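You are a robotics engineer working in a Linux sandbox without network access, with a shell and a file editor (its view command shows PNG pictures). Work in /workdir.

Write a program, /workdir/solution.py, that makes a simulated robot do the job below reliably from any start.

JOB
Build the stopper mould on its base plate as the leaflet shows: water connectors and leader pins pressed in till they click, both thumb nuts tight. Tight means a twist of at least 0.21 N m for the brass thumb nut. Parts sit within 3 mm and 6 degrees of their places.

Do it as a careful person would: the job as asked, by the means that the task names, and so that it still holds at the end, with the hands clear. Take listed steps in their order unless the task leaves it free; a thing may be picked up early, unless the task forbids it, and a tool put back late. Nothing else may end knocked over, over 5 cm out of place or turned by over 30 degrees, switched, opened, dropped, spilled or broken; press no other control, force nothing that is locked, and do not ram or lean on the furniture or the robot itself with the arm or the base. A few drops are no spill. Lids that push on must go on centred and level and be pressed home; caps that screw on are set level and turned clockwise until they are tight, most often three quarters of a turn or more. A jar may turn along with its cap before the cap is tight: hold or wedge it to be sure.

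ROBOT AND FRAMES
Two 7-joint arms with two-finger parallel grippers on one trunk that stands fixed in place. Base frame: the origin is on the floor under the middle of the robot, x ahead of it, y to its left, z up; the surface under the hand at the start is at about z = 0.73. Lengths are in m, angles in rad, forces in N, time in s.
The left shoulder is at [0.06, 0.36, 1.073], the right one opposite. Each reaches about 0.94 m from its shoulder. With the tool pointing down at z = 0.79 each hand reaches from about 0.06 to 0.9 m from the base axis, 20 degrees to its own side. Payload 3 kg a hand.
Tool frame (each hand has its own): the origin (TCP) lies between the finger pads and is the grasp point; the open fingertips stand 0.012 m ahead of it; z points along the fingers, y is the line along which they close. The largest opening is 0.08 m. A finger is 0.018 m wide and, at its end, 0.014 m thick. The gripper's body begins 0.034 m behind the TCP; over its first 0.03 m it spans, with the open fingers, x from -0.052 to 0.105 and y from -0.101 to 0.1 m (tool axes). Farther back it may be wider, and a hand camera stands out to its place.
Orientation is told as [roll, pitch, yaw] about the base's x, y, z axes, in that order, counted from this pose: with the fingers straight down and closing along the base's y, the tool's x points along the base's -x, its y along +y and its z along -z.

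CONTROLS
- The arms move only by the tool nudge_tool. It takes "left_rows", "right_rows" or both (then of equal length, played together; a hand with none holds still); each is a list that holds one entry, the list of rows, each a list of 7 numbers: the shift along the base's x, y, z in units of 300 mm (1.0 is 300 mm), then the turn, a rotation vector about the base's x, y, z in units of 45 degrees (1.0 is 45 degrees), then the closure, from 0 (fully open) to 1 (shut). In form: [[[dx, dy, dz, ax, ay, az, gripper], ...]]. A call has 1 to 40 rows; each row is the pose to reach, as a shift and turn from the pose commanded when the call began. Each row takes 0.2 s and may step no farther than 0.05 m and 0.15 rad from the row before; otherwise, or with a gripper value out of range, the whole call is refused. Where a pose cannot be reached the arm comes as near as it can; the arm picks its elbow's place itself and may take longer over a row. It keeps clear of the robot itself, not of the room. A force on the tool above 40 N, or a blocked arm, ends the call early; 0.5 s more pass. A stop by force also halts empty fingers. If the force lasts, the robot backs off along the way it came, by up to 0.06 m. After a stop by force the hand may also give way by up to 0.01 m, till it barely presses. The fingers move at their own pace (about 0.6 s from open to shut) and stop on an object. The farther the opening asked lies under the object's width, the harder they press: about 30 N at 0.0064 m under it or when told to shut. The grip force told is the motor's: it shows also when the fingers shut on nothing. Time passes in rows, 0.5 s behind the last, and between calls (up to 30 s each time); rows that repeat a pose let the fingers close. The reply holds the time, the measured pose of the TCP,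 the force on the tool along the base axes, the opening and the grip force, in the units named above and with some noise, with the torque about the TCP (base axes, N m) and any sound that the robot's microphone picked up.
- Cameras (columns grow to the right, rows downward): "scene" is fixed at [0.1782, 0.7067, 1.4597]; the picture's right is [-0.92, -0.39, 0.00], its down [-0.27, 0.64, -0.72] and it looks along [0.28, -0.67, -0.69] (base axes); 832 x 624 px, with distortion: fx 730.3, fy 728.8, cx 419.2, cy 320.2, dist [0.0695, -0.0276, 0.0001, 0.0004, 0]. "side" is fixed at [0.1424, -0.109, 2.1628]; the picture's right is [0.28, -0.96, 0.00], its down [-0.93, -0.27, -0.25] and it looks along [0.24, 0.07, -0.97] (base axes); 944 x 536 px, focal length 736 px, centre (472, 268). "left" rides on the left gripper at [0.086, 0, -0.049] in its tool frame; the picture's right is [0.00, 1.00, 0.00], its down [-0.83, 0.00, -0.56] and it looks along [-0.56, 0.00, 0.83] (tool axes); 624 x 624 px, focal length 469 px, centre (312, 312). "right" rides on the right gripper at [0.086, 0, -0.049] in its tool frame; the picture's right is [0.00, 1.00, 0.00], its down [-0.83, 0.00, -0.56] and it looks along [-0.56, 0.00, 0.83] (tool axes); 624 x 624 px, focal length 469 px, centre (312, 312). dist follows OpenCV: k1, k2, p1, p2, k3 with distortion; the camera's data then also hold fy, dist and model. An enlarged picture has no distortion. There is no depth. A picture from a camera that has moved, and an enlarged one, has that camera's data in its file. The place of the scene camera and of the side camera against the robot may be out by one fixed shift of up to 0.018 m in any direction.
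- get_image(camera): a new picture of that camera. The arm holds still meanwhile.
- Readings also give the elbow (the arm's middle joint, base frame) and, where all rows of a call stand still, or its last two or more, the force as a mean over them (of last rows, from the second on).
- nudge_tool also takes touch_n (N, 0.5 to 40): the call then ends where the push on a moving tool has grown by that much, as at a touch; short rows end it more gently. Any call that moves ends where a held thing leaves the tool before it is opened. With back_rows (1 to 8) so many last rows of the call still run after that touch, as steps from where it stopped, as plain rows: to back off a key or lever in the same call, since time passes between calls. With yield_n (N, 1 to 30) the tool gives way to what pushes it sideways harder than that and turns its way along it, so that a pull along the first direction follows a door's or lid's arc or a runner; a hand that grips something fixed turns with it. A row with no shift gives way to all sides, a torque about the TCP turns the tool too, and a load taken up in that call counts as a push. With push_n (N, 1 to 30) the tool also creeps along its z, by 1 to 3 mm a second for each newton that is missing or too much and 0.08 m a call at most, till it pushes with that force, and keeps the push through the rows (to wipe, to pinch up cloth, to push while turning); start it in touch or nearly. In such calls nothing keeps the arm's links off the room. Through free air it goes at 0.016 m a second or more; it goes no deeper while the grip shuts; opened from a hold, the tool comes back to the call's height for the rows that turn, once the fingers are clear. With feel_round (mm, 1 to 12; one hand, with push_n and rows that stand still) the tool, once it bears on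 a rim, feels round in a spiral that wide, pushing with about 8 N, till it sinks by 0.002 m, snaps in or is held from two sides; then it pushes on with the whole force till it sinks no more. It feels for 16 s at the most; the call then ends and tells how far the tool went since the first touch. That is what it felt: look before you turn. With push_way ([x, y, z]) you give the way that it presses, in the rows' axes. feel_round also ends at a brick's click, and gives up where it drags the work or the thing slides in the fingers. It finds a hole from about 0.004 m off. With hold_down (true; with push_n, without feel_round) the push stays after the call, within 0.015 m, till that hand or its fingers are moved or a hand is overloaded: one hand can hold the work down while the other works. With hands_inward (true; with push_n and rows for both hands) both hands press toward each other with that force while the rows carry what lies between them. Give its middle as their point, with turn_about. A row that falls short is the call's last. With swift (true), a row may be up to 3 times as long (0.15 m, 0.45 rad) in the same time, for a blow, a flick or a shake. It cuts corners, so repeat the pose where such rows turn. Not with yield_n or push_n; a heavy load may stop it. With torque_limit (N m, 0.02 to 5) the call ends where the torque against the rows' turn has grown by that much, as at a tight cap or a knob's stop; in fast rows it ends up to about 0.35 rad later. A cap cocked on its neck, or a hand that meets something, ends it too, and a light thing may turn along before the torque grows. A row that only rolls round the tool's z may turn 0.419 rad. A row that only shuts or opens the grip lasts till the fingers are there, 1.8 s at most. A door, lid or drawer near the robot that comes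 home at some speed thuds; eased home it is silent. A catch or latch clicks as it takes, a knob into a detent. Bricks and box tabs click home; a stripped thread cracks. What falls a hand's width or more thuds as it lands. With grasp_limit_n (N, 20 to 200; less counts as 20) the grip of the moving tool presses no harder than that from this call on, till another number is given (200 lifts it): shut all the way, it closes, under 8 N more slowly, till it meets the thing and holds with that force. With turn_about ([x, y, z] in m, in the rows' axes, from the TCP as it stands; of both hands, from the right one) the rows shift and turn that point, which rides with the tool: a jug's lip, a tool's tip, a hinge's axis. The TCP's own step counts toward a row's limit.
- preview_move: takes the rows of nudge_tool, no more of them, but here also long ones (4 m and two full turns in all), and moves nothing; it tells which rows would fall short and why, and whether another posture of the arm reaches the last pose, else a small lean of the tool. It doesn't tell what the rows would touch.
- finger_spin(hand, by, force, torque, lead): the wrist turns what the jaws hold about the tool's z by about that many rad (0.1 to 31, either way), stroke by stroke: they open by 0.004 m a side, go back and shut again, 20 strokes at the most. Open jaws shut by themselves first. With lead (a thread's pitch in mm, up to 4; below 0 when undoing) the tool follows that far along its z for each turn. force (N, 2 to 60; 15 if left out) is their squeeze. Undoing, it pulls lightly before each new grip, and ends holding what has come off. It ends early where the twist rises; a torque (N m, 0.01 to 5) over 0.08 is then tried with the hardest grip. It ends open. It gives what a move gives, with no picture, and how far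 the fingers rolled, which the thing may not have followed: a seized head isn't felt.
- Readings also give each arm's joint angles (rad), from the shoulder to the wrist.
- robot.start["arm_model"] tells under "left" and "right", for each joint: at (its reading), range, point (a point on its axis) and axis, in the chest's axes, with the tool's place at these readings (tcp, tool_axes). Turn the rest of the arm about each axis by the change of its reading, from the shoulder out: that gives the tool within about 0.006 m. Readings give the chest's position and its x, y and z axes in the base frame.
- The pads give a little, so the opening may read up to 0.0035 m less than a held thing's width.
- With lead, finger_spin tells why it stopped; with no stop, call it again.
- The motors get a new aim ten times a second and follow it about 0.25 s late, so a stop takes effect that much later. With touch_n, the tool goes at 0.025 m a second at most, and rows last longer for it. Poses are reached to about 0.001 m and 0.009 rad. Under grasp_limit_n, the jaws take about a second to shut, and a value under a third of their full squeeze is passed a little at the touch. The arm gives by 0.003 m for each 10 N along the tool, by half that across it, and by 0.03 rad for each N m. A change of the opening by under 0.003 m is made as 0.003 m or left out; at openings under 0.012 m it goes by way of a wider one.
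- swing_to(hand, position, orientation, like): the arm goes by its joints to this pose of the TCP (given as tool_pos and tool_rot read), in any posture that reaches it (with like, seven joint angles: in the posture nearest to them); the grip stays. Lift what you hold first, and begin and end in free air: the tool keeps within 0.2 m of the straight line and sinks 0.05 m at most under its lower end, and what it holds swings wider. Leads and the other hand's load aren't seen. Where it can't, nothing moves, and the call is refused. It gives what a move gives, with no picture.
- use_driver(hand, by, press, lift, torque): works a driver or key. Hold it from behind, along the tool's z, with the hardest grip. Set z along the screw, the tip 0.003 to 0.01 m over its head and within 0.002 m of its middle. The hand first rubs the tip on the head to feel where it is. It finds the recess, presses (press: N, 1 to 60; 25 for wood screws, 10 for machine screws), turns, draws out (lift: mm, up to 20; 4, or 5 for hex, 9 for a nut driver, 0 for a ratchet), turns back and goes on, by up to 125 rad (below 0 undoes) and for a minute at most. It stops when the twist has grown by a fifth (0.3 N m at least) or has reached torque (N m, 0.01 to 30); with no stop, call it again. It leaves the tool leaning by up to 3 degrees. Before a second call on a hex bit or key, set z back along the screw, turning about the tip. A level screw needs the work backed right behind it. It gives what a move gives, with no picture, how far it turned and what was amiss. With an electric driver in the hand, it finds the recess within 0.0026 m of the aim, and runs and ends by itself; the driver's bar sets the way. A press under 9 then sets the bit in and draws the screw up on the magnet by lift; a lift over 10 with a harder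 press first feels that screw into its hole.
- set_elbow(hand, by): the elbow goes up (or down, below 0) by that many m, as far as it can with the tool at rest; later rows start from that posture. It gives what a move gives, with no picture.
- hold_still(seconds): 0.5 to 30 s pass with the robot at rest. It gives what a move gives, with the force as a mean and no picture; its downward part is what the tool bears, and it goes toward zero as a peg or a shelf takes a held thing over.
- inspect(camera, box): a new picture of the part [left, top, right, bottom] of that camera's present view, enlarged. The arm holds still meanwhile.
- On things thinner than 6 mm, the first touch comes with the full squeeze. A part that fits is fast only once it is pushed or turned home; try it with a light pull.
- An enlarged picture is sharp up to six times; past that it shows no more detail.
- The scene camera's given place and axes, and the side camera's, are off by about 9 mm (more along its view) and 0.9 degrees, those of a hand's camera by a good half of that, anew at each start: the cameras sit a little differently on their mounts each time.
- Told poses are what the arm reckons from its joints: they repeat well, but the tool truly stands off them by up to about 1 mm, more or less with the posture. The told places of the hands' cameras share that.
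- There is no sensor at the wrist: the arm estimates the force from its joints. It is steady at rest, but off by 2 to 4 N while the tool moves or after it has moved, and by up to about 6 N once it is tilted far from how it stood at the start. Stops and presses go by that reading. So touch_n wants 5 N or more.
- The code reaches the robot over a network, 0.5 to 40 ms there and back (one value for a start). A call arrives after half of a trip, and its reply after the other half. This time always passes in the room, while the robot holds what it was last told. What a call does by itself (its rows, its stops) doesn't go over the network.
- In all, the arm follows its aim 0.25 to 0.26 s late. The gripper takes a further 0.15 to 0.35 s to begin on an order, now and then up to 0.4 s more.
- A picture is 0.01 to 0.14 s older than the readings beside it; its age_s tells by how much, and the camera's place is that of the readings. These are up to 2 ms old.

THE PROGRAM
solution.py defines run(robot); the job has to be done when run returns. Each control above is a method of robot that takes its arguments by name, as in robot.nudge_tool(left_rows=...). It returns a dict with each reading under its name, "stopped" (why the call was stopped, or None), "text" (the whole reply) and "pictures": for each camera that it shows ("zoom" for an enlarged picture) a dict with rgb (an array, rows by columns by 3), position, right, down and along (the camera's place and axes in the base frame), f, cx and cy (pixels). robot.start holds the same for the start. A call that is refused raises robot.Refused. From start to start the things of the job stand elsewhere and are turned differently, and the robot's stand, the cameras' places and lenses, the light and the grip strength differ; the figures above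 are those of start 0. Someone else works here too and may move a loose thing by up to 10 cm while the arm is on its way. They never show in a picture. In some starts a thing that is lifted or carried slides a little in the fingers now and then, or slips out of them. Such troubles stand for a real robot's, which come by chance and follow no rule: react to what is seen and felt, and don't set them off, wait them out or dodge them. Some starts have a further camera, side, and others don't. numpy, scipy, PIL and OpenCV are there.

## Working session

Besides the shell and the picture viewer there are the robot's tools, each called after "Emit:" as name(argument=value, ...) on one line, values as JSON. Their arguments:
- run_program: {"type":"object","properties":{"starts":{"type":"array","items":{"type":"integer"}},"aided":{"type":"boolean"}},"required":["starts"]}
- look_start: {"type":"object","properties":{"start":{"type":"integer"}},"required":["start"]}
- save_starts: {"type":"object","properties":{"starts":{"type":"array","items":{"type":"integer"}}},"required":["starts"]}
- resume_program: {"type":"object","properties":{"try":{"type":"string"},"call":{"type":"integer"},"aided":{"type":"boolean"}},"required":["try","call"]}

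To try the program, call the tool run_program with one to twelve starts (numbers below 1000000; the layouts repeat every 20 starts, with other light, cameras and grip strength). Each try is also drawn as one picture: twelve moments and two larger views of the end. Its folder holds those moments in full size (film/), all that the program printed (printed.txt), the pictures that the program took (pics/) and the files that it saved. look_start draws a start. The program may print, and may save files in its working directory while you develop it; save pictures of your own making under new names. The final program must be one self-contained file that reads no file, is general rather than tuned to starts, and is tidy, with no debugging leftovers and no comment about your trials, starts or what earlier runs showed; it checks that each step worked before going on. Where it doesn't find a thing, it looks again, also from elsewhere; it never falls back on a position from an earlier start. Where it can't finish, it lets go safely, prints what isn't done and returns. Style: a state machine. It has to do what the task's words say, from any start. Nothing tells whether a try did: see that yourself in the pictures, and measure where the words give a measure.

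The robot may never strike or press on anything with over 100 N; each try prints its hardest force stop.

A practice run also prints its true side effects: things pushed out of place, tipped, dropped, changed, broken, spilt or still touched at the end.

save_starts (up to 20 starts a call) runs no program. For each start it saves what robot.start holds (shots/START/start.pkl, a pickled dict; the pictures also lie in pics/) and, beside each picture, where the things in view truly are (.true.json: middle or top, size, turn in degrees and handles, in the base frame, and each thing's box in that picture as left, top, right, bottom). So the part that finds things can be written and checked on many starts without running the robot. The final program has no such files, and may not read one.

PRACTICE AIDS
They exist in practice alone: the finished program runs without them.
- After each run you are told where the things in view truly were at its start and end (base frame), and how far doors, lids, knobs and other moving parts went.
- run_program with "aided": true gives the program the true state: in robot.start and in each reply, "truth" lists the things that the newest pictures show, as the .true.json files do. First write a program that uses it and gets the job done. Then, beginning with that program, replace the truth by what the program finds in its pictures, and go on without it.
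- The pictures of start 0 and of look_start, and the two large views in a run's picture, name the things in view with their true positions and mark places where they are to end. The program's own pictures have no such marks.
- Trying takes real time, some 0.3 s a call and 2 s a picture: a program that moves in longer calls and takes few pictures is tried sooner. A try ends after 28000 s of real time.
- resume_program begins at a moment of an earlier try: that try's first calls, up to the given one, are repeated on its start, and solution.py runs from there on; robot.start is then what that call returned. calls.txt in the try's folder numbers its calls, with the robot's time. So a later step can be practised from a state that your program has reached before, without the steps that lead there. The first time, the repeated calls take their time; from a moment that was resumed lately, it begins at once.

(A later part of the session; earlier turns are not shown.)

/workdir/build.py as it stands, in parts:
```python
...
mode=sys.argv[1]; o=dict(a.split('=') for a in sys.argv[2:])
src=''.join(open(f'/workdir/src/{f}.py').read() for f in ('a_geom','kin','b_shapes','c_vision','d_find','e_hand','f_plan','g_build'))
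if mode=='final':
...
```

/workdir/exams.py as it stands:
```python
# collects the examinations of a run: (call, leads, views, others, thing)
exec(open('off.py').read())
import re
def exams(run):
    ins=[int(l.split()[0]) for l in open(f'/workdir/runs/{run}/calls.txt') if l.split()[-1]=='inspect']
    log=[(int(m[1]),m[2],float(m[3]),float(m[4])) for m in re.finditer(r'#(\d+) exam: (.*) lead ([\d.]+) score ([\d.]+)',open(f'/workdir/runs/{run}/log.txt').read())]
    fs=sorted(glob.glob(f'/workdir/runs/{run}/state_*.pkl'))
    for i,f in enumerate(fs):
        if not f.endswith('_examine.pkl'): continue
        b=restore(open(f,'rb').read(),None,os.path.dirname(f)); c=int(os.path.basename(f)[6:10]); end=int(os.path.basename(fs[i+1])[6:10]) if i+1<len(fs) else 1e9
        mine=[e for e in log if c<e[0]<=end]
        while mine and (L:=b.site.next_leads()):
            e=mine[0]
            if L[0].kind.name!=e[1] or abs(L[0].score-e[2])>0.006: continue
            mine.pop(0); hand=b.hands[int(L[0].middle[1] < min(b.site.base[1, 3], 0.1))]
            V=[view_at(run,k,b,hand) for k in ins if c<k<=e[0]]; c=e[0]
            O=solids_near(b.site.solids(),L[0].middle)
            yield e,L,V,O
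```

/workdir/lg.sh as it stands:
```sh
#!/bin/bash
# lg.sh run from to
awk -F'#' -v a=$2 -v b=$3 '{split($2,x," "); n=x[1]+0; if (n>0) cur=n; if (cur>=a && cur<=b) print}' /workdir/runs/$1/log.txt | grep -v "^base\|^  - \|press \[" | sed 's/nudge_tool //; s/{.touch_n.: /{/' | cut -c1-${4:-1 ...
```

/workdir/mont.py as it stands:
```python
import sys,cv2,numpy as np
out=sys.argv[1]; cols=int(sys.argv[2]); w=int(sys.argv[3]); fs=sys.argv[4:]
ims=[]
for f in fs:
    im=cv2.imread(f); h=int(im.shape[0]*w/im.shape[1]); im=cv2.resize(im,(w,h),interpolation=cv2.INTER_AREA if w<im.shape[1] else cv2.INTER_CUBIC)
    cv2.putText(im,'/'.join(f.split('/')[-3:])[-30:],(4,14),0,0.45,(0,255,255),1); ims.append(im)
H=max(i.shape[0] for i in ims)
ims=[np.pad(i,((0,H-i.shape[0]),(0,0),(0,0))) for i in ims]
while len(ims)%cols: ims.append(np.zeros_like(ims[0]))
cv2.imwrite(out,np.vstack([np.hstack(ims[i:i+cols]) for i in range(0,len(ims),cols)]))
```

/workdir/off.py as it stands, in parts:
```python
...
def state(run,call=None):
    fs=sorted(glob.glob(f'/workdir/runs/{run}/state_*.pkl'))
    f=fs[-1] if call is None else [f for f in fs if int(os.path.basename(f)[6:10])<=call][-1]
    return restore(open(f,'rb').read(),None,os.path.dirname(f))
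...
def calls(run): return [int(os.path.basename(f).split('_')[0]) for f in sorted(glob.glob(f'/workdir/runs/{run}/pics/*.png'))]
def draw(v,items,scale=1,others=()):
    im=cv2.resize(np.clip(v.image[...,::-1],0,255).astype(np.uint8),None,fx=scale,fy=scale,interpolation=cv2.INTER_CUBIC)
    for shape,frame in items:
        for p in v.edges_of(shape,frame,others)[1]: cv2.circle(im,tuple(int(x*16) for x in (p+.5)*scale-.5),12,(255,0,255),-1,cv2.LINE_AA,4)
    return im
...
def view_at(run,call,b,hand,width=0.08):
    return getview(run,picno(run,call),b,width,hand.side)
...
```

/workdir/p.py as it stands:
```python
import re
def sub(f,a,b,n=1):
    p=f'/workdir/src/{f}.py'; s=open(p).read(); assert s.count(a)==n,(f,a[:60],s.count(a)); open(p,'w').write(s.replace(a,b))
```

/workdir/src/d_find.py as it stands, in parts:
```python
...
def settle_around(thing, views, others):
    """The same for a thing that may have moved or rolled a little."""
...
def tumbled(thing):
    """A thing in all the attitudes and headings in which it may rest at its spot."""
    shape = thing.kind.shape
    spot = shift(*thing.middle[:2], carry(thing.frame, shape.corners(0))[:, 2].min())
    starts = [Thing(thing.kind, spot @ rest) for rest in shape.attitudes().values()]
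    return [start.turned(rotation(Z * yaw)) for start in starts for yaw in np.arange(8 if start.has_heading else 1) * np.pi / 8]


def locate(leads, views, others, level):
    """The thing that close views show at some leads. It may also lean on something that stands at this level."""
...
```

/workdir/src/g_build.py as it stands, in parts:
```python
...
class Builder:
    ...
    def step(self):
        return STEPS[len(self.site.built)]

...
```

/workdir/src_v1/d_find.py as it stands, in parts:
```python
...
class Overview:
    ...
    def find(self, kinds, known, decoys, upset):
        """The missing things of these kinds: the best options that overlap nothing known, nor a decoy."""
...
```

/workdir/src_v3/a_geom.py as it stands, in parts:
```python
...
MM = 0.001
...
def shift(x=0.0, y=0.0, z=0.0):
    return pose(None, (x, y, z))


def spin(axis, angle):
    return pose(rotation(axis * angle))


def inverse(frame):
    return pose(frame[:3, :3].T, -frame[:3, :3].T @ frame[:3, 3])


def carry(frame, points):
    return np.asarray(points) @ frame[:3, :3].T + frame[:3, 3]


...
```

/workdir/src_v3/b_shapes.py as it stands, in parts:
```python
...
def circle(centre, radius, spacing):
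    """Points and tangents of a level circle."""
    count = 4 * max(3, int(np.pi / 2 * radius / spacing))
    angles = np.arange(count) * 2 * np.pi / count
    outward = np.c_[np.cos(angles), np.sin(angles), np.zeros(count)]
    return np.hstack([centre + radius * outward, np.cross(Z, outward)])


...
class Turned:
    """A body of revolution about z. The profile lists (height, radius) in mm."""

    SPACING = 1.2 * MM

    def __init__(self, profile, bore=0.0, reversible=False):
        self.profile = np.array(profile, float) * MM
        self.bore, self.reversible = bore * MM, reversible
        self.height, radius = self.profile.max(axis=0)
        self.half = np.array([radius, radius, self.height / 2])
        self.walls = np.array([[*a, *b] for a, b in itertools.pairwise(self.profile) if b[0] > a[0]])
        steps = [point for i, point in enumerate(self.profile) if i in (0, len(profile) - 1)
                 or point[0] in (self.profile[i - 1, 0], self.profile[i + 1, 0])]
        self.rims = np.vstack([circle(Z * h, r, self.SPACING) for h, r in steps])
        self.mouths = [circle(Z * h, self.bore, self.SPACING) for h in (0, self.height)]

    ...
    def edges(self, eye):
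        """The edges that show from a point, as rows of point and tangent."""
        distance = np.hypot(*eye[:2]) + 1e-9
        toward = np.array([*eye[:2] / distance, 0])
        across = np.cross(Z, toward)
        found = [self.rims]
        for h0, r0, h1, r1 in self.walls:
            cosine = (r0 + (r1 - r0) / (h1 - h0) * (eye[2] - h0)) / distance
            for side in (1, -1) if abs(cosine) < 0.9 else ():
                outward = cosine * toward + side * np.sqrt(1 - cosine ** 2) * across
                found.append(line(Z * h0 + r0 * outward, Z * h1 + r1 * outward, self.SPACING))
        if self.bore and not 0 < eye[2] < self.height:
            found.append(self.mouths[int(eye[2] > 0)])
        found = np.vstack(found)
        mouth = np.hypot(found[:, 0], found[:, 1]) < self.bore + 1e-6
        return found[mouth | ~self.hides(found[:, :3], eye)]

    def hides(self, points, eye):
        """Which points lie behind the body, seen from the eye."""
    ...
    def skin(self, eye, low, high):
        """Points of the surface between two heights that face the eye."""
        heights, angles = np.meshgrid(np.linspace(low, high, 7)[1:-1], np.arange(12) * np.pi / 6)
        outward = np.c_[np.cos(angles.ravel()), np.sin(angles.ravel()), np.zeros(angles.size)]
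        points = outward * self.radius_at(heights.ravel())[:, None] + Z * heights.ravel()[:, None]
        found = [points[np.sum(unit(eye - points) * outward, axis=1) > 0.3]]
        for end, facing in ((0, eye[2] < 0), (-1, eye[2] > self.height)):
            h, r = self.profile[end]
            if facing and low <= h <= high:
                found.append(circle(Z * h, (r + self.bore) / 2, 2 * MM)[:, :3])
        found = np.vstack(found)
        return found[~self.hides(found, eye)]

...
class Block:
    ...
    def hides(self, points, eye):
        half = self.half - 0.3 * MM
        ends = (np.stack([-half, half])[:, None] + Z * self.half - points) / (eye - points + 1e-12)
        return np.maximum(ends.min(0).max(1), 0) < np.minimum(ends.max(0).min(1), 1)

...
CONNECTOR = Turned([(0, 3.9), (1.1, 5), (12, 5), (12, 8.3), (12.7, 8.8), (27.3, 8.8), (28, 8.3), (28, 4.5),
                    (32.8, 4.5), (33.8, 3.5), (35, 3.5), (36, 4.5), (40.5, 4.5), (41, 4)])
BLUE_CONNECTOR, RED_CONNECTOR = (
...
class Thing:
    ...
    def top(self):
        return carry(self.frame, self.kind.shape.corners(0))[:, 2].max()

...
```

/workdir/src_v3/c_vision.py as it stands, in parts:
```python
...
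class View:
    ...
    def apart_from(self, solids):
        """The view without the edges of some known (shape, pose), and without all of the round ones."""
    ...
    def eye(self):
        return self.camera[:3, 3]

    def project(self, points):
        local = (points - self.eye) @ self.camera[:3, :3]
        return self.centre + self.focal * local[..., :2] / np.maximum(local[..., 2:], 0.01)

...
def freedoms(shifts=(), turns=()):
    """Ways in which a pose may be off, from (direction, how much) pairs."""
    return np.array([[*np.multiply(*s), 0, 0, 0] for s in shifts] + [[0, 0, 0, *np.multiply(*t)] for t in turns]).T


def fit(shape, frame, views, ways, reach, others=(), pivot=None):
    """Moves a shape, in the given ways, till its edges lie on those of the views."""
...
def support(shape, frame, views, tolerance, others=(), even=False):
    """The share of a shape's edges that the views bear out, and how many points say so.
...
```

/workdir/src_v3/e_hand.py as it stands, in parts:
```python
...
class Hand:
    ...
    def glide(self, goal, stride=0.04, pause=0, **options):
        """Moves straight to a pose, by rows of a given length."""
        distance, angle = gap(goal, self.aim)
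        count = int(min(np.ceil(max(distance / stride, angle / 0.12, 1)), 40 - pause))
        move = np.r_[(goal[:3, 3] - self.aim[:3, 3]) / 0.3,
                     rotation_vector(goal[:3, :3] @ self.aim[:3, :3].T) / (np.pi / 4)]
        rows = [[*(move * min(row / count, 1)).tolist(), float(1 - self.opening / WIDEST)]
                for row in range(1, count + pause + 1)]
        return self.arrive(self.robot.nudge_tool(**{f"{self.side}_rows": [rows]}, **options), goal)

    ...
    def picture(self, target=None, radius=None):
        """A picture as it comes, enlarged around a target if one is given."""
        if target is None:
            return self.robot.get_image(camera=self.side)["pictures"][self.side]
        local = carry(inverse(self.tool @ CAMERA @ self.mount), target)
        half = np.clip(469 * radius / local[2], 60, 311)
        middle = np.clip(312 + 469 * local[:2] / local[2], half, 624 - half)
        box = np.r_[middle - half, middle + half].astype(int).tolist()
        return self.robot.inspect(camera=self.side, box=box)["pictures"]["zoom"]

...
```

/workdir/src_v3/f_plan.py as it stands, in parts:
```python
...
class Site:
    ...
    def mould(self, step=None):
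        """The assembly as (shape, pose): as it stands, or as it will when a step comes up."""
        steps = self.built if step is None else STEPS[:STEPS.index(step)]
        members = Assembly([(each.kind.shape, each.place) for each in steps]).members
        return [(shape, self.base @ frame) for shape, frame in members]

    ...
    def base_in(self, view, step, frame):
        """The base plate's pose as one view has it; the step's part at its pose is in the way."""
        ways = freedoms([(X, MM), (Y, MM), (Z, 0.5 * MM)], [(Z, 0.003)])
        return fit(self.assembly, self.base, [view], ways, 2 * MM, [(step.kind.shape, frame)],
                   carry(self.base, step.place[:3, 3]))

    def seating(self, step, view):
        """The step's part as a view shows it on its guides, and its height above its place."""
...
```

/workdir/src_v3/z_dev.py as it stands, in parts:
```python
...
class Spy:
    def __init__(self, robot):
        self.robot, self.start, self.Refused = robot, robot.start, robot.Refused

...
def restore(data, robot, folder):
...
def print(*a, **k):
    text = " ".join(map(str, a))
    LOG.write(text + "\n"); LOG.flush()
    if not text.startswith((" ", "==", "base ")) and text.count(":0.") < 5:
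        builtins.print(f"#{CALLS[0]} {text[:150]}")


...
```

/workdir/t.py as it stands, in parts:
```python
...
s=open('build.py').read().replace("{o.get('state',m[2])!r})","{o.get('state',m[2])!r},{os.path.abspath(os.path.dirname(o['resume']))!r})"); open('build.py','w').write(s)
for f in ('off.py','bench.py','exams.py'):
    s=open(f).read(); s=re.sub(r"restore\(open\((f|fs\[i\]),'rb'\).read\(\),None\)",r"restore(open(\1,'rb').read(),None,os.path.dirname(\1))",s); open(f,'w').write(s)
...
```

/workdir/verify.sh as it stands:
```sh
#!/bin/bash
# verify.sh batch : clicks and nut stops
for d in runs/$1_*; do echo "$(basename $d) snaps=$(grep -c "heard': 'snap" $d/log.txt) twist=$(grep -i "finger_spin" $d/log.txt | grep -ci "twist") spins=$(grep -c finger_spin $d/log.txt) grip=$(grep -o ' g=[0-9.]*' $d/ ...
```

```bash
cd /workdir; bash lg.sh 029_start42 150 260 170 | grep -v "^rb:\|^bep:\|^[a-z]*:0" | head -60; grep -n "press \[" runs/029_start42/log.txt | head -30
```

```text
    #150 t=240 left {} z=0.7441 F=[1.7, -0.4, -0.2] w=0.0165 g=33.7  
    #151 t=242 left {20} z=0.7745 F=[-0.5, -0.6, -0.5] w=0.0165 g=33.9  
    #159 held: near 0.57 far 0.58 [1.55 3.24] shift [-0.45  0.85  1.41] turn 2.2
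    #161 t=258 right {8} z=1.0189 F=[-0.7, -0.2, 0.9] w=0.0205 g=0.0  
    #162 t=259 right {} z=1.0191 F=[-1.7, 0.4, 1.1] w=0.0075 g=33.6  
    #163 t=261 left {} z=1.0091 F=[0.6, 0.9, -2.7] w=0.0295 g=0.1  
    #167 t=271 right {8} z=0.863 F=[-1.1, -0.2, 1.6] w=0.0 g=26.2 the held thing left the tool; the commanded pose is now the measured one 
carry_over: the right hand does not hold the blue connector as it should
    #170 t=275 right {} z=0.8829 F=[-0.9, 0.1, -1.3] w=0.008 g=0.0  
    #172 check: score 0.72 shift [-0.01 -0.08  5.88] tilt 0.4 base [ 0.27 -0.33 -0.18]
    #175 check: score 0.64 shift [ 0.14 -0.2   8.81] tilt 1.7 base [-0.19 -0.26 -0.05]
    #178 check: score 0.69 shift [-0.16 -0.36 10.23] tilt 2.9 base [0.49 0.24 0.3 ]
check: the blue connector sits 6 mm too high
    #195 exam: blue connector lead 1.00 score 0.00 at [ 458.11 -163.53  738.44] rise 0.00 moved [ 1.23 -0.66  0.  ]
    #202 exam: blue connector lead 1.00 score 0.57 at [501.79  42.38 760.03] rise -1.00 moved [-0.59 -1.23 -0.  ]
    #208 exam: blue connector lead 0.23 score 0.01 at [429.48 566.47 738.44] rise 0.00 moved [0.45 2.44 0.  ]
    #232 exam: blue connector lead 0.28 score 0.00 at [503.6   41.85 754.44] rise 0.00 moved [0.81 2.09 0.  ]
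    #238 exam: blue connector lead 0.22 score 0.02 at [500.94  74.68 754.44] rise 0.00 moved [-1.42 -0.52  0.  ]
    #245 exam: blue connector lead 0.22 score 0.06 at [494.77 -42.59 766.14] rise 1.00 moved [-3.17 -5.3  -0.  ]
    #252 exam: blue connector lead 0.25 score 0.02 at [436.17 566.66 738.44] rise 0.00 moved [1.39 1.35 0.  ]
92:    press [ 0.   0.2 -2.5] F=[0.4 0.7 1.8]
93:    press [-0.3 -0.6 -4.9] F=[0.1 1.9 0.7]
94:    press [-0.2 -0.5 -7.3] F=[0.  1.5 1.1]
95:    press [ 0.  -0.1 -7.5] F=[-0.8  0.4  5.1]
96:    press [ 0.1  0.2 -7.8] F=[-1.4 -1.1 11. ]
97:    press [ 0.1  0.2 -7.8] F=[-0.5 -0.7 14.6]
98:    press [-0.1  0.2 -8.8] F=[-2.2  0.  17.5]
99:    press [ 0.1  0.2 -9.4] F=[-0.9 -0.4 20.3]
100:    press [ 0.1  0.2 -9.4] F=[-3.  -2.5 26.9]
101:    press [ 0.1  0.1 -9.4] F=[-3.  -0.8 30.1]
136:    press [ 0.   0.2 -2.2] F=[-3.  -1.1  7.2]
137:    press [-0.1  0.1 -3.1] F=[-2.2 -0.7  9.9]
138:    press [ 0.1  0.  -3.5] F=[-3.3  0.1 12.4]
139:    press [ 0.   0.5 -4.8] F=[-4.6 -1.1 16.1]
141:    press [-0.4  0.4 -8.7] F=[-2.2  1.1 12.7]
142:    press [-0.4  0.2 -8.8] F=[-4.5  2.1 17.9]
314:    press [-0.3  0.2 -2.9] F=[1.  0.1 3.3]
315:    press [-0.1  0.4 -3.4] F=[-0.2  0.8  6.9]
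316:    press [ 0.2  0.2 -4.4] F=[-1.   1.8 10.7]
317:    press [ 0.2 -0.2 -4.8] F=[-0.2  3.  12.9]
318:    press [ 0.4 -0.5 -5.6] F=[-1.   2.1 17.5]
320:    press [ -0.1   0.2 -10. ] F=[-0.4  0.7 13. ]
321:    press [ -0.2   0.2 -10. ] F=[-0.8  3.3 18.8]
366:    press [-0.3 -0.1 -2.7] F=[0.8 1.5 6.4]
367:    press [-0.2  0.3 -3.1] F=[0.  0.9 9.7]
368:    press [ 0.1  0.  -3.9] F=[-2.3  1.  13.6]
370:    press [-0.1 -0.2 -8.1] F=[0.1 3.  9.2]
371:    press [-0.1 -0.2 -8.6] F=[-0.4  2.5 12.4]
372:    press [-0.1  0.1 -8.4] F=[-2.4  1.  18.6]
```

```bash
cd /workdir; for r in 029_start48 028_start32 029_start42 028_start24; do echo $r; grep "finger_spin\|take 1[89]" runs/$r/log.txt | sed "s/finger_spin//; s/'torque': 0.3//; s/'fingers rolled'/r/; s/the twist at the wrist rose to the torque asked for/TIGHT/" | cut -c1-150; done
```

```text
029_start48
== #573 take 18 thumb nut right>right aside=False
    #594 t=1155  right {'by': 16.0, } z=0.8618 F=[-1.3, 0.2, -1.4] w=0.0418 g=0.0  {r: 16.005, 'strokes': 7}
    #596 t=1220  right {'by': 16.0, } z=0.8577 F=[-0.9, -1.2, -1.4] w=0.0418 g=0.0  {r: 16.005, 'strokes': 7}
    #598 t=1262  right {'by': 8.185401719778936, } z=0.8567 F=[-0.2, 0.1, -1.6] w=0.0422 g=0.0  {r: 8.186, 'strokes': 6}
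    #600 t=1304  right {'by': 5.0, } z=0.8571 F=[0.3, -1.5, -1.5] w=0.0425 g=0.1  {r: 4.992, 'strokes': 5}
    #602 t=1335  right {'by': 5.0, } z=0.8562 F=[-0.3, 0.0, -1.7] w=0.0429 g=0.0 TIGHT {r: 4.416, 'strokes': 4}
== #604 take 19 thumb nut right>right aside=False
    #623 t=1434  right {'by': 16.0, } z=0.8641 F=[-0.3, -0.3, -1.6] w=0.0418 g=0.0  {r: 16.005, 'strokes': 7}
    #625 t=1500  right {'by': 16.0, } z=0.8572 F=[-0.6, 0.9, -1.8] w=0.0418 g=0.0  {r: 16.005, 'strokes': 7}
    #627 t=1533  right {'by': 8.355622812919972, } z=0.8571 F=[-0.2, -1.1, -0.6] w=0.0425 g=0.0  {r: 8.36, 'strokes': 4}
    #629 t=1576  right {'by': 5.0, } z=0.8571 F=[-0.5, 0.0, -1.6] w=0.0425 g=0.2  {r: 4.992, 'strokes': 5}
    #631 t=1599  right {'by': 5.0, } z=0.8571 F=[-0.4, -0.6, -1.7] w=0.0422 g=0.0  {r: 4.992, 'strokes': 3}
    #633 t=1632  right {'by': 5.0, } z=0.8588 F=[0.3, 0.0, -1.1] w=0.0422 g=0.0  {r: 4.992, 'strokes': 3}
    #635 t=1661  right {'by': 5.0, } z=0.8578 F=[0.6, -0.4, -2.1] w=0.0422 g=0.0 TIGHT {r: 2.915, 'strokes': 3}
028_start32
== #507 take 18 thumb nut right>right aside=False
    #528 t=1002  right {'by': 16.0, } z=0.8634 F=[-0.2, -0.5, -0.8] w=0.0418 g=0.0  {r: 16.005, 'strokes': 7}
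    #530 t=1065  right {'by': 16.0, } z=0.8601 F=[-0.4, 0.3, 0.3] w=0.0418 g=0.0  {r: 16.005, 'strokes': 7}
    #532 t=1153  right {'by': 12.915778538757978, } z=0.8582 F=[-0.2, 0.6, 0.1] w=0.0418 g=0.0 TIGHT {r: 9.163, 'strokes': 11}
== #534 take 19 thumb nut right>right aside=False
    #555 t=1251  right {'by': 16.0, } z=0.8623 F=[-0.9, -0.3, 0.0] w=0.0418 g=0.1  {r: 16.005, 'strokes': 7}
    #557 t=1314  right {'by': 16.0, } z=0.8577 F=[-0.8, 0.4, -0.9] w=0.0418 g=0.1  {r: 16.005, 'strokes': 7}
    #559 t=1346  right {'by': 6.788552775162456, } z=0.8563 F=[-0.6, -0.6, -0.3] w=0.0418 g=0.0  {r: 6.789, 'strokes': 4}
    #561 t=1368  right {'by': 5.0, } z=0.857 F=[-1.2, -0.3, -0.8] w=0.0428 g=0.1  {r: 4.992, 'strokes': 3}
    #563 t=1402  right {'by': 5.0, } z=0.8588 F=[-0.6, 0.0, -0.9] w=0.0414 g=0.0  {r: 4.992, 'strokes': 3}
    #565 t=1433  right {'by': 5.0, } z=0.8589 F=[-0.2, -0.3, -0.6] w=0.0428 g=0.1  {r: 4.992, 'strokes': 3}
    #567 t=1463  right {'by': 5.0, } z=0.8583 F=[-0.4, -0.2, -1.6] w=0.0425 g=0.0  {r: 4.992, 'strokes': 4}
    #569 t=1496  right {'by': 5.0, } z=0.8573 F=[-0.7, -0.3, 0.0] w=0.0428 g=0.0  {r: 4.992, 'strokes': 3}
    #571 t=1525  right {'by': 5.0, } z=0.8588 F=[0.6, 0.3, -0.2] w=0.0425 g=0.0  {r: 4.992, 'strokes': 4}
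    #573 t=1556  right {'by': 5.0, } z=0.8583 F=[0.3, 1.0, -1.0] w=0.0428 g=0.1  {r: 4.992, 'strokes': 3}
    #575 t=1610  right {'by': 5.0, } z=0.8566 F=[0.7, 0.2, -0.6] w=0.0421 g=0.1 TIGHT {r: 2.653, 'strokes': 8}
029_start42
== #794 take 18 thumb nut right>right aside=False
    #815 t=1450  right {'by': 16.0, } z=0.8645 F=[-0.8, 0.7, 1.6] w=0.042 g=0.1  {r: 16.005, 'strokes': 7}
    #817 t=1514  right {'by': 16.0, } z=0.8608 F=[-0.8, 1.9, 1.0] w=0.0428 g=0.1  {r: 16.005, 'strokes': 7}
    #819 t=1554  right {'by': 14.20715199712551, } z=0.8584 F=[-1.1, 1.4, 1.2] w=0.0415 g=0.0 TIGHT {r: 7.173, 'strokes': 5}
== #821 take 19 thumb nut right>right aside=False
    #842 t=1651  right {'by': 16.0, } z=0.8645 F=[-0.2, 1.5, 1.2] w=0.0428 g=0.1  {r: 16.005, 'strokes': 7}
    #844 t=1716  right {'by': 16.0, } z=0.8599 F=[-1.1, 1.9, 0.8] w=0.0415 g=0.0  {r: 16.005, 'strokes': 7}
    #846 t=1750  right {'by': 8.7407364761035, } z=0.8585 F=[-0.7, 1.8, 1.0] w=0.0418 g=0.0  {r: 8.727, 'strokes': 4}
    #848 t=1794  right {'by': 5.0, } z=0.8563 F=[-0.3, 1.0, 0.8] w=0.0415 g=0.1  {r: 4.992, 'strokes': 5}
    #850 t=1819  right {'by': 5.0, } z=0.8587 F=[-0.6, 0.6, 0.4] w=0.0428 g=0.0  {r: 4.992, 'strokes': 3}
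    #852 t=1872  right {'by': 5.0, } z=0.8585 F=[-1.4, 1.4, 1.0] w=0.0425 g=0.0 TIGHT {r: 3.735, 'strokes': 6}
028_start24
== #504 take 18 thumb nut left>left aside=False
    #526 t=976  left {'by': 16.0, } z=0.8633 F=[-0.4, -0.3, 1.8] w=0.0435 g=0.0  {r: 16.005, 'strokes': 7}
    #528 t=1040  left {'by': 16.0, } z=0.858 F=[0.4, 0.9, -0.8] w=0.0426 g=0.1  {r: 16.005, 'strokes': 7}
    #530 t=1072  left {'by': 8.219537438334367, } z=0.8571 F=[0.6, 0.8, -0.8] w=0.0426 g=0.0  {r: 8.203, 'strokes': 4}
    #532 t=1103  left {'by': 5.0, } z=0.8587 F=[0.6, 0.4, -1.0] w=0.0429 g=0.1  {r: 4.992, 'strokes': 3}
    #534 t=1135  left {'by': 5.0, } z=0.8585 F=[-0.8, -2.1, -1.2] w=0.0424 g=0.1  {r: 4.992, 'strokes': 3}
    #536 t=1165  left {'by': 5.0, } z=0.8568 F=[0.6, -1.1, -0.2] w=0.0429 g=0.2 TIGHT {r: 3.368, 'strokes': 4}
== #538 take 19 thumb nut left>left aside=False
    #559 t=1262  left {'by': 16.0, } z=0.8632 F=[0.2, -0.8, 1.0] w=0.0429 g=0.1  {r: 16.005, 'strokes': 7}
    #561 t=1326  left {'by': 16.0, } z=0.8591 F=[0.0, 0.5, 0.7] w=0.0419 g=0.2  {r: 16.005, 'strokes': 7}
    #563 t=1365  left {'by': 7.496244617567055, } z=0.8574 F=[-0.8, -1.5, -0.3] w=0.0418 g=0.1 TIGHT {r: 6.912, 'strokes': 5}
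```

```bash
cd /workdir; sed -n 60,110p runs/029_start42/log.txt | grep -v "^base\|^  - " | sed 's/nudge_tool //; s/{.touch_n.: /{/' | cut -c1-170; R=runs/029_start42; ls $R/dev_0{1[5-9],2,3[0-4]}* | grep -v masks | xargs -n1 basename | tr '\n' ' '; ls $R/film
```

```text
    #232 exam: blue connector lead 0.28 score 0.00 at [503.6   41.85 754.44] rise 0.00 moved [0.81 2.09 0.  ]
    #238 exam: blue connector lead 0.22 score 0.02 at [500.94  74.68 754.44] rise 0.00 moved [-1.42 -0.52  0.  ]
    #245 exam: blue connector lead 0.22 score 0.06 at [494.77 -42.59 766.14] rise 1.00 moved [-3.17 -5.3  -0.  ]
    #252 exam: blue connector lead 0.25 score 0.02 at [436.17 566.66 738.44] rise 0.00 moved [1.39 1.35 0.  ]
rrp:0.88 rb:0.86 bcp:0.83 rb:0.79 scp:0.79 bep:0.78 pr:0.77 lr:0.75 ep:0.75 ep:0.76 ep:0.63 cc:0.86 tn:0.93 tn:0.94 rs:0.88 rs:0.93 cc:0.86 cc:0.87 rc:0.77 lp:0.78 lp:0.6
    #292 exam: blue connector lead 0.27 score 0.02 at [502.26  38.65 754.44] rise 0.00 moved [ 0.43 -0.87  0.  ]
    #299 exam: blue connector lead 0.25 score 0.08 at [494.41 -34.62 766.14] rise 1.00 moved [-4.14 -5.11 -0.  ]
    #305 exam: blue connector lead 0.21 score 0.01 at [ 490.45 -521.43  750.14] rise 1.00 moved [ 0.3   1.61 -0.  ]
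    #312 exam: blue connector lead 0.30 score 0.02 at [428.71 558.84 738.44] rise 0.00 moved [-0.2  -2.38  0.  ]
rrp:0.88 rb:0.86 bcp:0.83 rb:0.79 scp:0.79 bep:0.78 pr:0.77 lr:0.75 ep:0.75 ep:0.76 ep:0.63 cc:0.86 tn:0.93 tn:0.94 rs:0.88 rs:0.93 cc:0.86 cc:0.87 rc:0.77 lp:0.78 lp:0.6
== #312 take 0 blue connector left>right aside=False
    #315 take: score 0.36 edges 0.66 moved [-0.21 -3.41  0.  ] turn 0.0
    #317 t=493 left {8} z=0.7833 F=[-0.3, 0.8, 2.0] w=0.0182 g=0.2  
    #318 t=494 left {} z=0.7832 F=[-0.6, 1.1, 2.3] w=0.0077 g=34.1  
    #319 t=496 left {20} z=0.8126 F=[0.4, -0.4, -0.6] w=0.0077 g=34.0  
    #325 held: near 0.30 far 0.52 [1.62 5.01] shift [ 0.95 -0.12  0.51] turn 0.2
    #327 t=511 right {8} z=1.0128 F=[-0.6, 0.3, -0.6] w=0.0205 g=0.1  
    #328 t=513 right {} z=1.0127 F=[-0.4, 0.2, -0.2] w=0.0088 g=34.2  
    #329 t=514 left {} z=1.0096 F=[-1.5, 3.3, -3.8] w=0.0217 g=0.1  
    #333 t=529 right {8} z=0.8018 F=[-0.8, 0.5, 2.9] w=0.009 g=34.1  
    #334 held: near 0.71 far 0.74 [4.14 1.53] shift [-1.17 -0.16  1.48] turn 0.8
    #336 t=533 right {10} z=0.7839 F=[-0.8, 0.8, 2.1] w=0.009 g=34.4  
    short 6.3
    press [ 0.   0.2 -2.5] F=[0.4 0.7 1.8]
    press [-0.3 -0.6 -4.9] F=[0.1 1.9 0.7]
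    press [-0.2 -0.5 -7.3] F=[0.  1.5 1.1]
    press [ 0.  -0.1 -7.5] F=[-0.8  0.4  5.1]
    press [ 0.1  0.2 -7.8] F=[-1.4 -1.1 11. ]
    press [ 0.1  0.2 -7.8] F=[-0.5 -0.7 14.6]
    press [-0.1  0.2 -8.8] F=[-2.2  0.  17.5]
    press [ 0.1  0.2 -9.4] F=[-0.9 -0.4 20.3]
    press [ 0.1  0.2 -9.4] F=[-3.  -2.5 26.9]
    press [ 0.1  0.1 -9.4] F=[-3.  -0.8 30.1]
    #348 t=550 right {} z=0.7744 F=[0.0, 0.6, 0.7] w=0.018 g=0.1  
    #350 check: score 0.85 shift [-0.03 -0.09 -0.27] tilt 1.3 base [-0.12  0.25 -0.  ]
== #350 take 1 red connector right>right aside=True
    #354 take: score 0.80 edges 0.80 moved [-0.6  -0.85  0.  ] turn 0.0
    #356 t=565 right {8} z=0.7444 F=[-0.1, -0.1, 2.1] w=0.0495 g=0.1  
    #357 t=567 right {} z=0.7444 F=[0.0, -0.1, 2.0] w=0.04 g=33.6  
    #358 t=568 right {20} z=0.7739 F=[-1.7, 0.6, -1.9] w=0.04 g=33.7  
dev_0159_held.jpg dev_0172_check.jpg dev_0175_check.jpg dev_0178_check.jpg dev_0195_exam.jpg dev_0202_exam.jpg dev_0208_exam.jpg dev_0232_exam.jpg dev_0238_exam.jpg dev_0245_exam.jpg dev_0252_exam.jpg dev_0292_exam.jpg dev_0299_exam.jpg dev_0305_exam.jpg dev_0312_exam.jpg dev_0315_take.jpg dev_0325_held.jpg dev_0334_held.jpg 00_0s.png
01_52s.png
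02_116s.png
03_171s.png
04_267s.png
05_408s.png
06_651s.png
07_847s.png
08_1046s.png
09_1225s.png
10_1554s.png
11_1875s.png
```

```bash
cd /workdir; R=runs/029_start42; cat > /tmp/b.py <<'E'
exec(open('off.py').read())
run='029_start42'; b=state(run,350); h=b.hands[1]
ims=[]
for c,w in ((172,0.008),(175,.08),(178,.08),(350,0.018)):
    v=view_at(run,c,b,h,w); p=v.project(carry(b.site.base,np.array([34,58,15])*MM)).astype(int); im=draw(v,[])
    im=cv2.copyMakeBorder(im,100,100,100,100,0); r=75 if c in(172,350) else 60
    ims.append(im[p[1]+100-r:p[1]+100+r,p[0]+100-r:p[0]+100+r])
for i,im in enumerate(ims): cv2.imwrite(f'v/s{i}.png',cv2.resize(im,(520,520),interpolation=cv2.INTER_CUBIC))
E
python3 /tmp/b.py; python3 mont.py v/m1.png 4 440 $R/dev_0159_held.jpg v/s[0-2].png $R/dev_0202_exam.jpg $R/dev_0325_held.jpg $R/dev_0334_held.jpg v/s3.png
```

```text
(no output)
```

View /workdir/v/m1.png

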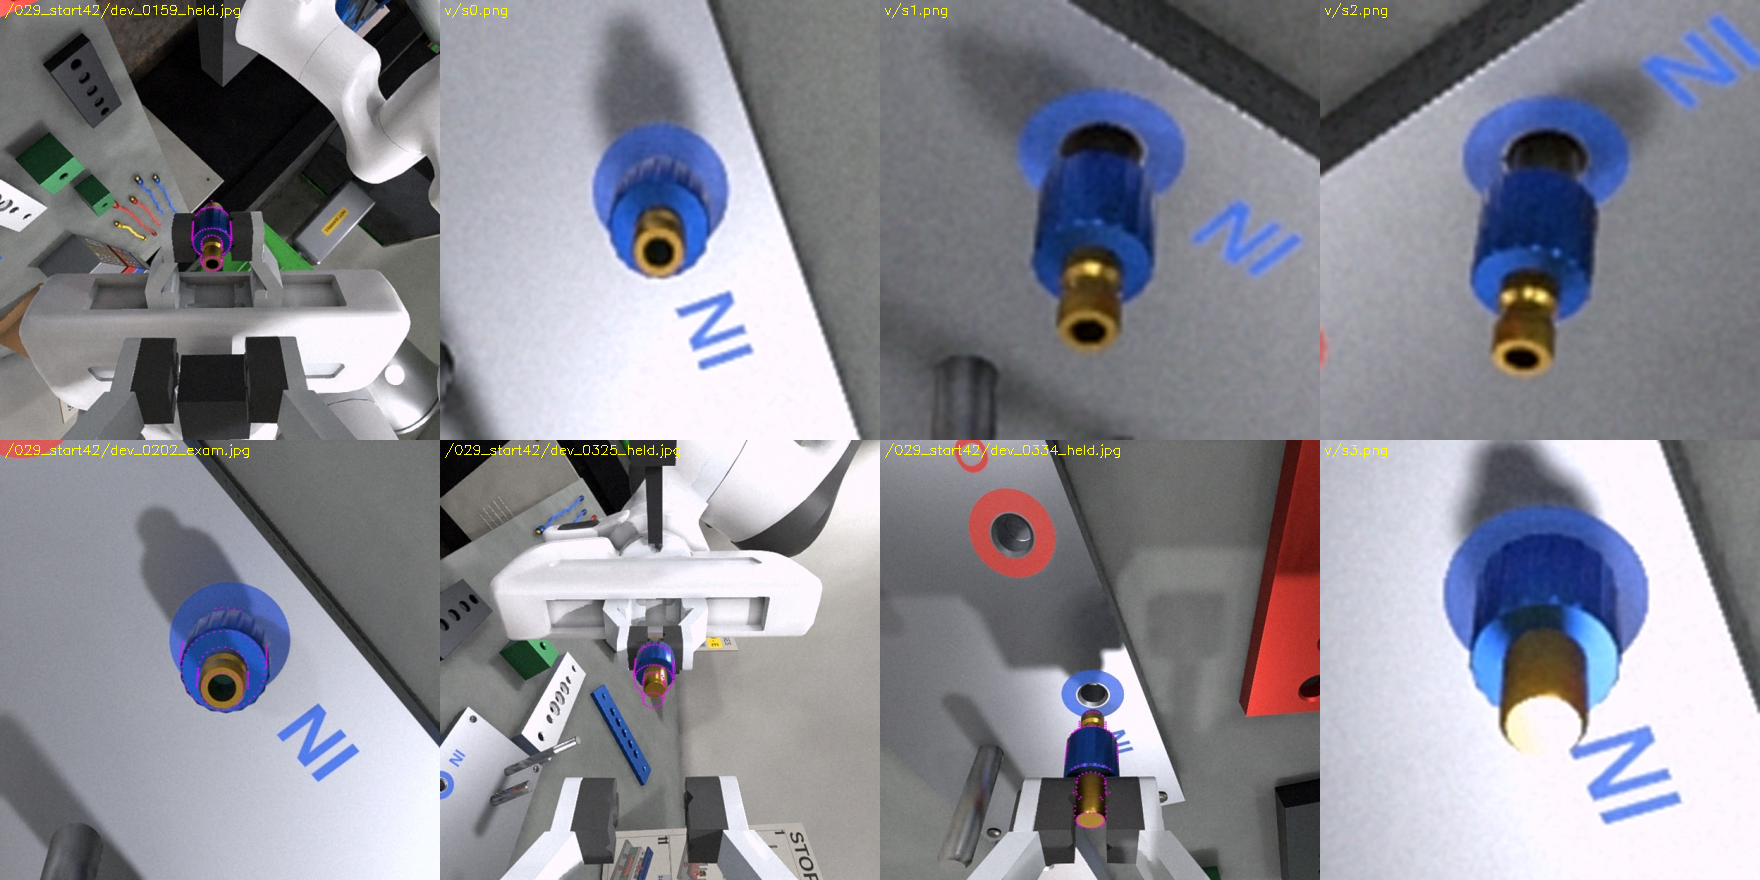

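```bash
cd /workdir
for b in 017 018 019 020 026 027; do bash verify.sh $b 2>/dev/null | grep -v "snaps=4 twist=2" | grep -v "snaps= "; done; cat > /tmp/pp.py <<'E'
exec(open('p.py').read())
sub('b_shapes','''    """A body of revolution about z. The profile lists (height, radius) in mm."""
''','''    """A body of revolution about z. The profile lists (height, radius) in mm; a blind bore opens only at the top."""
''')
sub('b_shapes','''    def __init__(self, profile, bore=0.0, reversible=False):
        self.profile = np.array(profile, float) * MM
        self.bore, self.reversible = bore * MM, reversible
''','''    def __init__(self, profile, bore=0.0, reversible=False, blind=False):
        self.profile = np.array(profile, float) * MM
        self.bores, self.reversible = np.array([0 if blind else bore, bore]) * MM, reversible
''')
sub('b_shapes','''[circle(Z * h, self.bore, self.SPACING) for h in (0, self.height)]''','''[circle(Z * h, r, self.SPACING) for h, r in zip((0, self.height), self.bores)]''')
sub('b_shapes','''        if self.bore and not 0 < eye[2] < self.height:
            found.append(self.mouths[int(eye[2] > 0)])
        found = np.vstack(found)
        mouth = np.hypot(found[:, 0], found[:, 1]) < self.bore + 1e-6
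        return found[mouth | ~self.hides(found[:, :3], eye)]
''','''        found, end = np.vstack(found), int(eye[2] > 0)
        found = found[~self.hides(found[:, :3], eye)]
        return np.vstack([found, self.mouths[end]]) if self.bores[end] and not 0 < eye[2] < self.height else found
''')
sub('b_shapes','(r + self.bore) / 2','(r + self.bores[end]) / 2')
sub('b_shapes','(36, 4.5), (40.5, 4.5), (41, 4)])','(36, 4.5), (40.5, 4.5), (41, 4)], 2.7, blind=True)')
E
python3 /tmp/pp.py; grep -n "\.bore\b" src/*.py; cat src/z_dev.py | sed -n 1,125p | grep -n "def restore" -A25
```

```text
017_start0 snaps=2 twist=0 spins=0 grip=30.4 heard:  2 snap 
017_start14 snaps=2 twist=0 spins=0 grip=27.7 heard:  2 snap 
017_start2 snaps=1 twist=0 spins=0 grip=43.2 heard:  1 snap 
018_start14 snaps=4 twist=0 spins=0 grip=27.6 heard:  4 snap 
018_start2 snaps=2 twist=0 spins=0 grip=43.5 heard:  2 snap 
019_start14 snaps=2 twist=0 spins=0 grip=27.6 heard:  2 snap 2 thud 
019_start16 snaps=2 twist=0 spins=0 grip=41.5 heard:  2 snap 
019_start18 snaps=2 twist=0 spins=0 grip=29.6 heard:  2 snap 4 thud 
019_start2 snaps=2 twist=0 spins=0 grip=43.5 heard:  2 snap 2 thud 
020_start16 snaps=0 twist=0 spins=0 grip= heard: 
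026_start21 snaps=0 twist=0 spins=0 grip= heard: 
026_start23 snaps=0 twist=0 spins=0 grip= heard: 
026_start25 snaps=0 twist=0 spins=0 grip= heard: 
026_start26 snaps=0 twist=0 spins=0 grip= heard: 
026_start28 snaps=0 twist=0 spins=0 grip= heard: 
026_start30 snaps=4 twist=1 spins=5 grip=43.9 heard:  4 snap 
026_start36 snaps=0 twist=0 spins=0 grip= heard: 
026_start39 snaps=0 twist=0 spins=0 grip= heard: 
027_start25 snaps=4 twist=0 spins=0 grip=29.6 heard:  4 snap 1 thud 
027_start36 snaps=2 twist=0 spins=0 grip=41.8 heard:  2 snap 1 thud 
49:def restore(data, robot, folder):
50-    class Loader(pickle.Unpickler):
51-        def persistent_load(self, key):
52-            if key.startswith("view:"):
53-                view = View.__new__(View)
54-                view.__dict__.update(pickle.load(open(f"{folder}/ref_{key[5:]}.pkl", "rb")), screens=[])
55-                if "image" in view.__dict__:
56-                    view.rgb, view.white = np.uint8(np.clip(view.__dict__.pop("image") / 1.1, 0, 255)), np.float32([1 / 1.1] * 3)
57-                view.heeded = np.full(view.rgb.shape[:2], 255, np.uint8)
58-                return view
59-            return robot if key == "robot" else globals()[key[6:]] if key.startswith("class:") else SHARED[key]
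60-    return Loader(io.BytesIO(data)).load()
61-
62-
63-def checkpoint(builder, state):
64-    name = state.__name__
65-    built = len(builder.site.built) if builder.site else -1
66-    if name == "choose" or name == "take":
67-        print(f"== #{CALLS[0]} {name} {built} {STEPS[built].kind.name if built < len(STEPS) else ''}" + (f" {builder.taking.hand.side}>{builder.placing.hand.side} aside={builder.moving_aside}" if name == "take" else "")) if name == "take" else None
68-    else:
69-        print(f"  - #{CALLS[0]} {name}")
70-    for hand in builder.hands:
71-        hand.reply = {k: v for k, v in hand.reply.items() if k not in ("pictures", "truth")}
72-    with open(f"state_{CALLS[0]:04d}_{name}.pkl", "wb") as f:
73-        Saver(f).dump(builder)
74-    if STOP_AT is not None and name == "choose" and built >= STOP_AT:
```

```bash
cd /workdir; cat > /tmp/b.py <<'E'
exec(open('exams.py').read())
def flipped(frame): return frame@shift(z=40*MM)@spin(X,np.pi)
def ev(shape,frame,V,O):
    s,c=support(shape,frame,V,0.6*MM,O); return (s-0.3)*c
def mouth(shape,frame,V,O):
    class M:
        edges=staticmethod(lambda eye: shape.mouths[1] if eye[2]>shape.height else np.zeros((0,6)))
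    return support(M,frame,V,0.5*MM,O)
ways = freedoms([(X, 0.5 * MM), (Y, 0.5 * MM), (Z, MM)], [(X, 0.02), (Y, 0.02)])
for run in sys.argv[1:]:
    log=open(f'runs/{run}/log.txt').read()
    for f in sorted(glob.glob(f'runs/{run}/state_*_check.pkl'))[:3]:
        b=restore(open(f,'rb').read(),None,os.path.dirname(f)); c=int(os.path.basename(f)[6:10])
        if len(b.site.built)>1: continue
        h=b.placing.hand
        cs=[int(l.split()[0]) for l in open(f'runs/{run}/calls.txt') if l.split()[-1]=='get_image']
        ref=len(re.findall('REFUSED',log[:log.find(f'#{c} check')])); c1=min(k for k in cs if k>=c-ref-1)
        v=view_at(run,c1,b,h,h.width); t,height=b.site.seating(b.step,v); O=b.site.mould()[1:]
        base=b.site.base_in(v,b.step,b.site.base@b.step.place); fr=base@inverse(b.site.base)@t.frame
        o=fit(CONNECTOR,flipped(fr),[v],ways,1.5*MM,O,t.middle)
        print(run,c,f'score {t.score:.2f} h {height*1e3:.1f} ev up {ev(CONNECTOR,fr,[v],O):.1f} over {ev(CONNECTOR,flipped(fr),[v],O):.1f} refit {ev(CONNECTOR,o,[v],O):.1f} mouth',np.round(mouth(CONNECTOR,fr,[v],O),2))
for e,L,V,O in exams('029_start42'):
    if e[0]==202:
        V=[v.apart_from(O) for v in V]
        for l in L+tumbled(L[0])[:2]:
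            t=settle_around(l,V,O); print(l.up,t.score,t.middle*1e3,ev(CONNECTOR,t.frame,V,O),ev(CONNECTOR,flipped(t.frame),V,O),mouth(CONNECTOR,t.frame,V,O))
        t=locate(L,V,O,0.7292); print(t.score,t.up,t.middle)
        break
E
python3 /tmp/b.py 029_start4{2,0,1,3,4,6,7,8,9} 028_start3{1,2,3,5}
```

```text
    #0 check: score 0.69 shift [-0.01 -0.08  5.9 ] tilt 0.4 base [ 0.27 -0.33 -0.18]
029_start42 171 score 0.69 h 5.9 ev up 59.5 over 62.9 refit 61.5 mouth [ 0.4 12. ]
    #0 check: score 0.77 shift [-0.03 -0.08 -0.27] tilt 1.3 base [-0.12  0.25 -0.  ]
029_start42 349 score 0.77 h -0.3 ev up 63.7 over 71.5 refit 71.5 mouth [ 0.04 12.  ]
    #0 check: score 0.87 shift [ 0.05 -0.05  0.03] tilt 0.1 base [ 0.14 -0.15 -0.1 ]
029_start42 413 score 0.87 h 0.0 ev up 72.3 over 66.6 refit 66.8 mouth [ 0.71 12.  ]
    #0 check: score 0.92 shift [0.02 0.05 0.15] tilt 0.1 base [ 0.12 -0.23 -0.09]
029_start40 166 score 0.92 h 0.1 ev up 79.5 over 76.2 refit 75.3 mouth [ 0.71 12.  ]
    #0 check: score 0.87 shift [0.   0.07 0.12] tilt 0.3 base [ 0.05  0.08 -0.18]
029_start40 262 score 0.87 h 0.1 ev up 73.6 over 71.6 refit 70.4 mouth [ 0.71 12.  ]
    #0 check: score 0.21 shift [-0.04 -0.03  0.05] tilt 0.3 base [-0.24  1.5  -0.2 ]
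029_start41 205 score 0.21 h 0.1 ev up -9.9 over -6.8 refit -5.5 mouth [ 0.18 12.  ]
    #0 check: score 0.00 shift [0. 0. 0.] tilt 0.0 base [-0.1   0.26 -0.  ]
029_start41 258 score 0.00 h 0.0 ev up -0.0 over -0.0 refit -0.0 mouth [0. 0.]
    #0 check: score 0.92 shift [0.02 0.07 0.18] tilt 0.1 base [ 0.36  0.4  -0.16]
029_start43 177 score 0.92 h 0.2 ev up 79.8 over 76.1 refit 76.5 mouth [ 0.71 12.  ]
    #0 check: score 0.86 shift [-0.02  0.06  0.2 ] tilt 0.2 base [0.57 0.32 0.2 ]
029_start43 213 score 0.86 h 0.2 ev up 71.4 over 71.4 refit 71.5 mouth [ 0.71 12.  ]
    #0 check: score 0.88 shift [ 0.01 -0.06  0.09] tilt 0.2 base [0.12 0.32 0.51]
029_start44 143 score 0.88 h 0.1 ev up 74.0 over 72.1 refit 71.6 mouth [ 0.71 12.  ]
    #0 check: score 0.89 shift [-0.01 -0.07 -0.01] tilt 0.1 base [-0.11 -0.11  0.34]
029_start44 209 score 0.89 h -0.0 ev up 74.8 over 69.6 refit 70.0 mouth [ 0.71 12.  ]
    #0 check: score 0.86 shift [-0.01 -0.02  0.22] tilt 0.2 base [-0.4   0.51 -0.16]
029_start46 142 score 0.86 h 0.2 ev up 72.8 over 73.8 refit 73.8 mouth [ 0.71 12.  ]
    #0 check: score 0.90 shift [-0.01 -0.02  0.34] tilt 0.3 base [-0.62  0.78 -0.21]
029_start46 178 score 0.90 h 0.3 ev up 75.8 over 69.1 refit 71.0 mouth [ 0.71 12.  ]
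    #0 check: score 0.94 shift [0.05 0.06 0.18] tilt 0.3 base [0.03 0.24 0.14]
029_start47 139 score 0.94 h 0.2 ev up 80.2 over 78.2 refit 78.3 mouth [ 0.71 12.  ]
    #0 check: score 0.88 shift [0.03 0.09 0.01] tilt 0.3 base [ 0.15  0.04 -0.12]
029_start47 202 score 0.88 h 0.0 ev up 74.5 over 73.1 refit 72.3 mouth [ 0.71 12.  ]
    #0 check: score 0.93 shift [-0.01 -0.09  0.08] tilt 0.4 base [-0.22 -0.51  0.22]
029_start48 170 score 0.93 h 0.1 ev up 78.8 over 74.7 refit 73.9 mouth [ 0.71 12.  ]
    #0 check: score 0.86 shift [0.05 0.08 0.04] tilt 0.1 base [0.36 0.18 0.18]
029_start48 229 score 0.86 h 0.0 ev up 71.1 over 71.7 refit 72.5 mouth [ 0.71 12.  ]
    #0 check: score 0.89 shift [0.   0.06 0.1 ] tilt 0.1 base [-0.13 -0.02  0.17]
029_start49 168 score 0.89 h 0.1 ev up 74.0 over 66.9 refit 69.0 mouth [ 0.71 12.  ]
    #0 check: score 0.88 shift [ 0.02 -0.05  0.05] tilt 0.2 base [ 0.18 -0.29 -0.06]
029_start49 236 score 0.88 h 0.1 ev up 73.3 over 68.0 refit 70.8 mouth [ 0.71 12.  ]
    #0 check: score 0.93 shift [-0.04 -0.04  0.39] tilt 0.4 base [0.38 0.11 0.03]
028_start31 168 score 0.93 h 0.4 ev up 79.8 over 76.0 refit 76.7 mouth [ 0.71 12.  ]
    #0 check: score 0.90 shift [ 0.   -0.07  0.14] tilt 0.4 base [0.14 0.41 0.07]
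028_start31 227 score 0.90 h 0.1 ev up 76.3 over 73.5 refit 74.1 mouth [ 0.71 12.  ]
    #0 check: score 0.91 shift [0.05 0.09 0.13] tilt 0.1 base [0.06 0.52 0.33]
028_start32 141 score 0.91 h 0.1 ev up 77.6 over 74.6 refit 74.4 mouth [ 0.71 12.  ]
    #0 check: score 0.90 shift [ 0.01 -0.08  0.41] tilt 0.5 base [ 0.07 -0.58  0.36]
028_start32 176 score 0.90 h 0.4 ev up 76.5 over 73.8 refit 74.1 mouth [ 0.71 12.  ]
    #0 check: score 0.91 shift [0.01 0.06 0.11] tilt 0.1 base [0.06 1.05 0.57]
028_start33 143 score 0.91 h 0.1 ev up 77.8 over 75.8 refit 75.5 mouth [ 0.71 12.  ]
    #0 check: score 0.92 shift [ 0.04 -0.07  0.23] tilt 0.3 base [ 0.21 -0.45  0.53]
028_start33 180 score 0.92 h 0.2 ev up 78.0 over 74.7 refit 75.6 mouth [ 0.71 12.  ]
    #0 check: score 0.88 shift [ 0.03 -0.08  0.14] tilt 0.1 base [0.01 0.05 0.01]
028_start35 144 score 0.88 h 0.1 ev up 74.7 over 73.7 refit 73.7 mouth [ 0.71 12.  ]
    #0 check: score 0.92 shift [ 0.02 -0.05  0.15] tilt 0.1 base [ 0.25 -0.05  0.08]
028_start35 270 score 0.92 h 0.2 ev up 76.6 over 72.1 refit 72.8 mouth [ 0.71 12.  ]
[0. 0. 1.] 0.5224461081927566 [501.64  42.6  760.03] 102.28257797964125 115.16151168998303 (np.float64(0.4238169228120847), 36)
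[-1.  0.  0.] 0.04270432925657781 [498.93  31.35 754.44] -66.05422048551296 -71.80784652601801 (np.float64(0.5961306910435757), 12)
[0. 0. 1.] 0.5078514230831142 [501.64  42.6  760.03] 102.29929556916866 114.61223179879987 (np.float64(0.4247987725497498), 36)
[ 0.  0. -1.] 0.5702432263391283 [501.78  42.39 760.03] 118.37288316814069 109.24124065417566 (np.float64(0.0), 0)
0.5726169910924562 [ 0.  0. -1.] [0.5  0.04 0.76]
```

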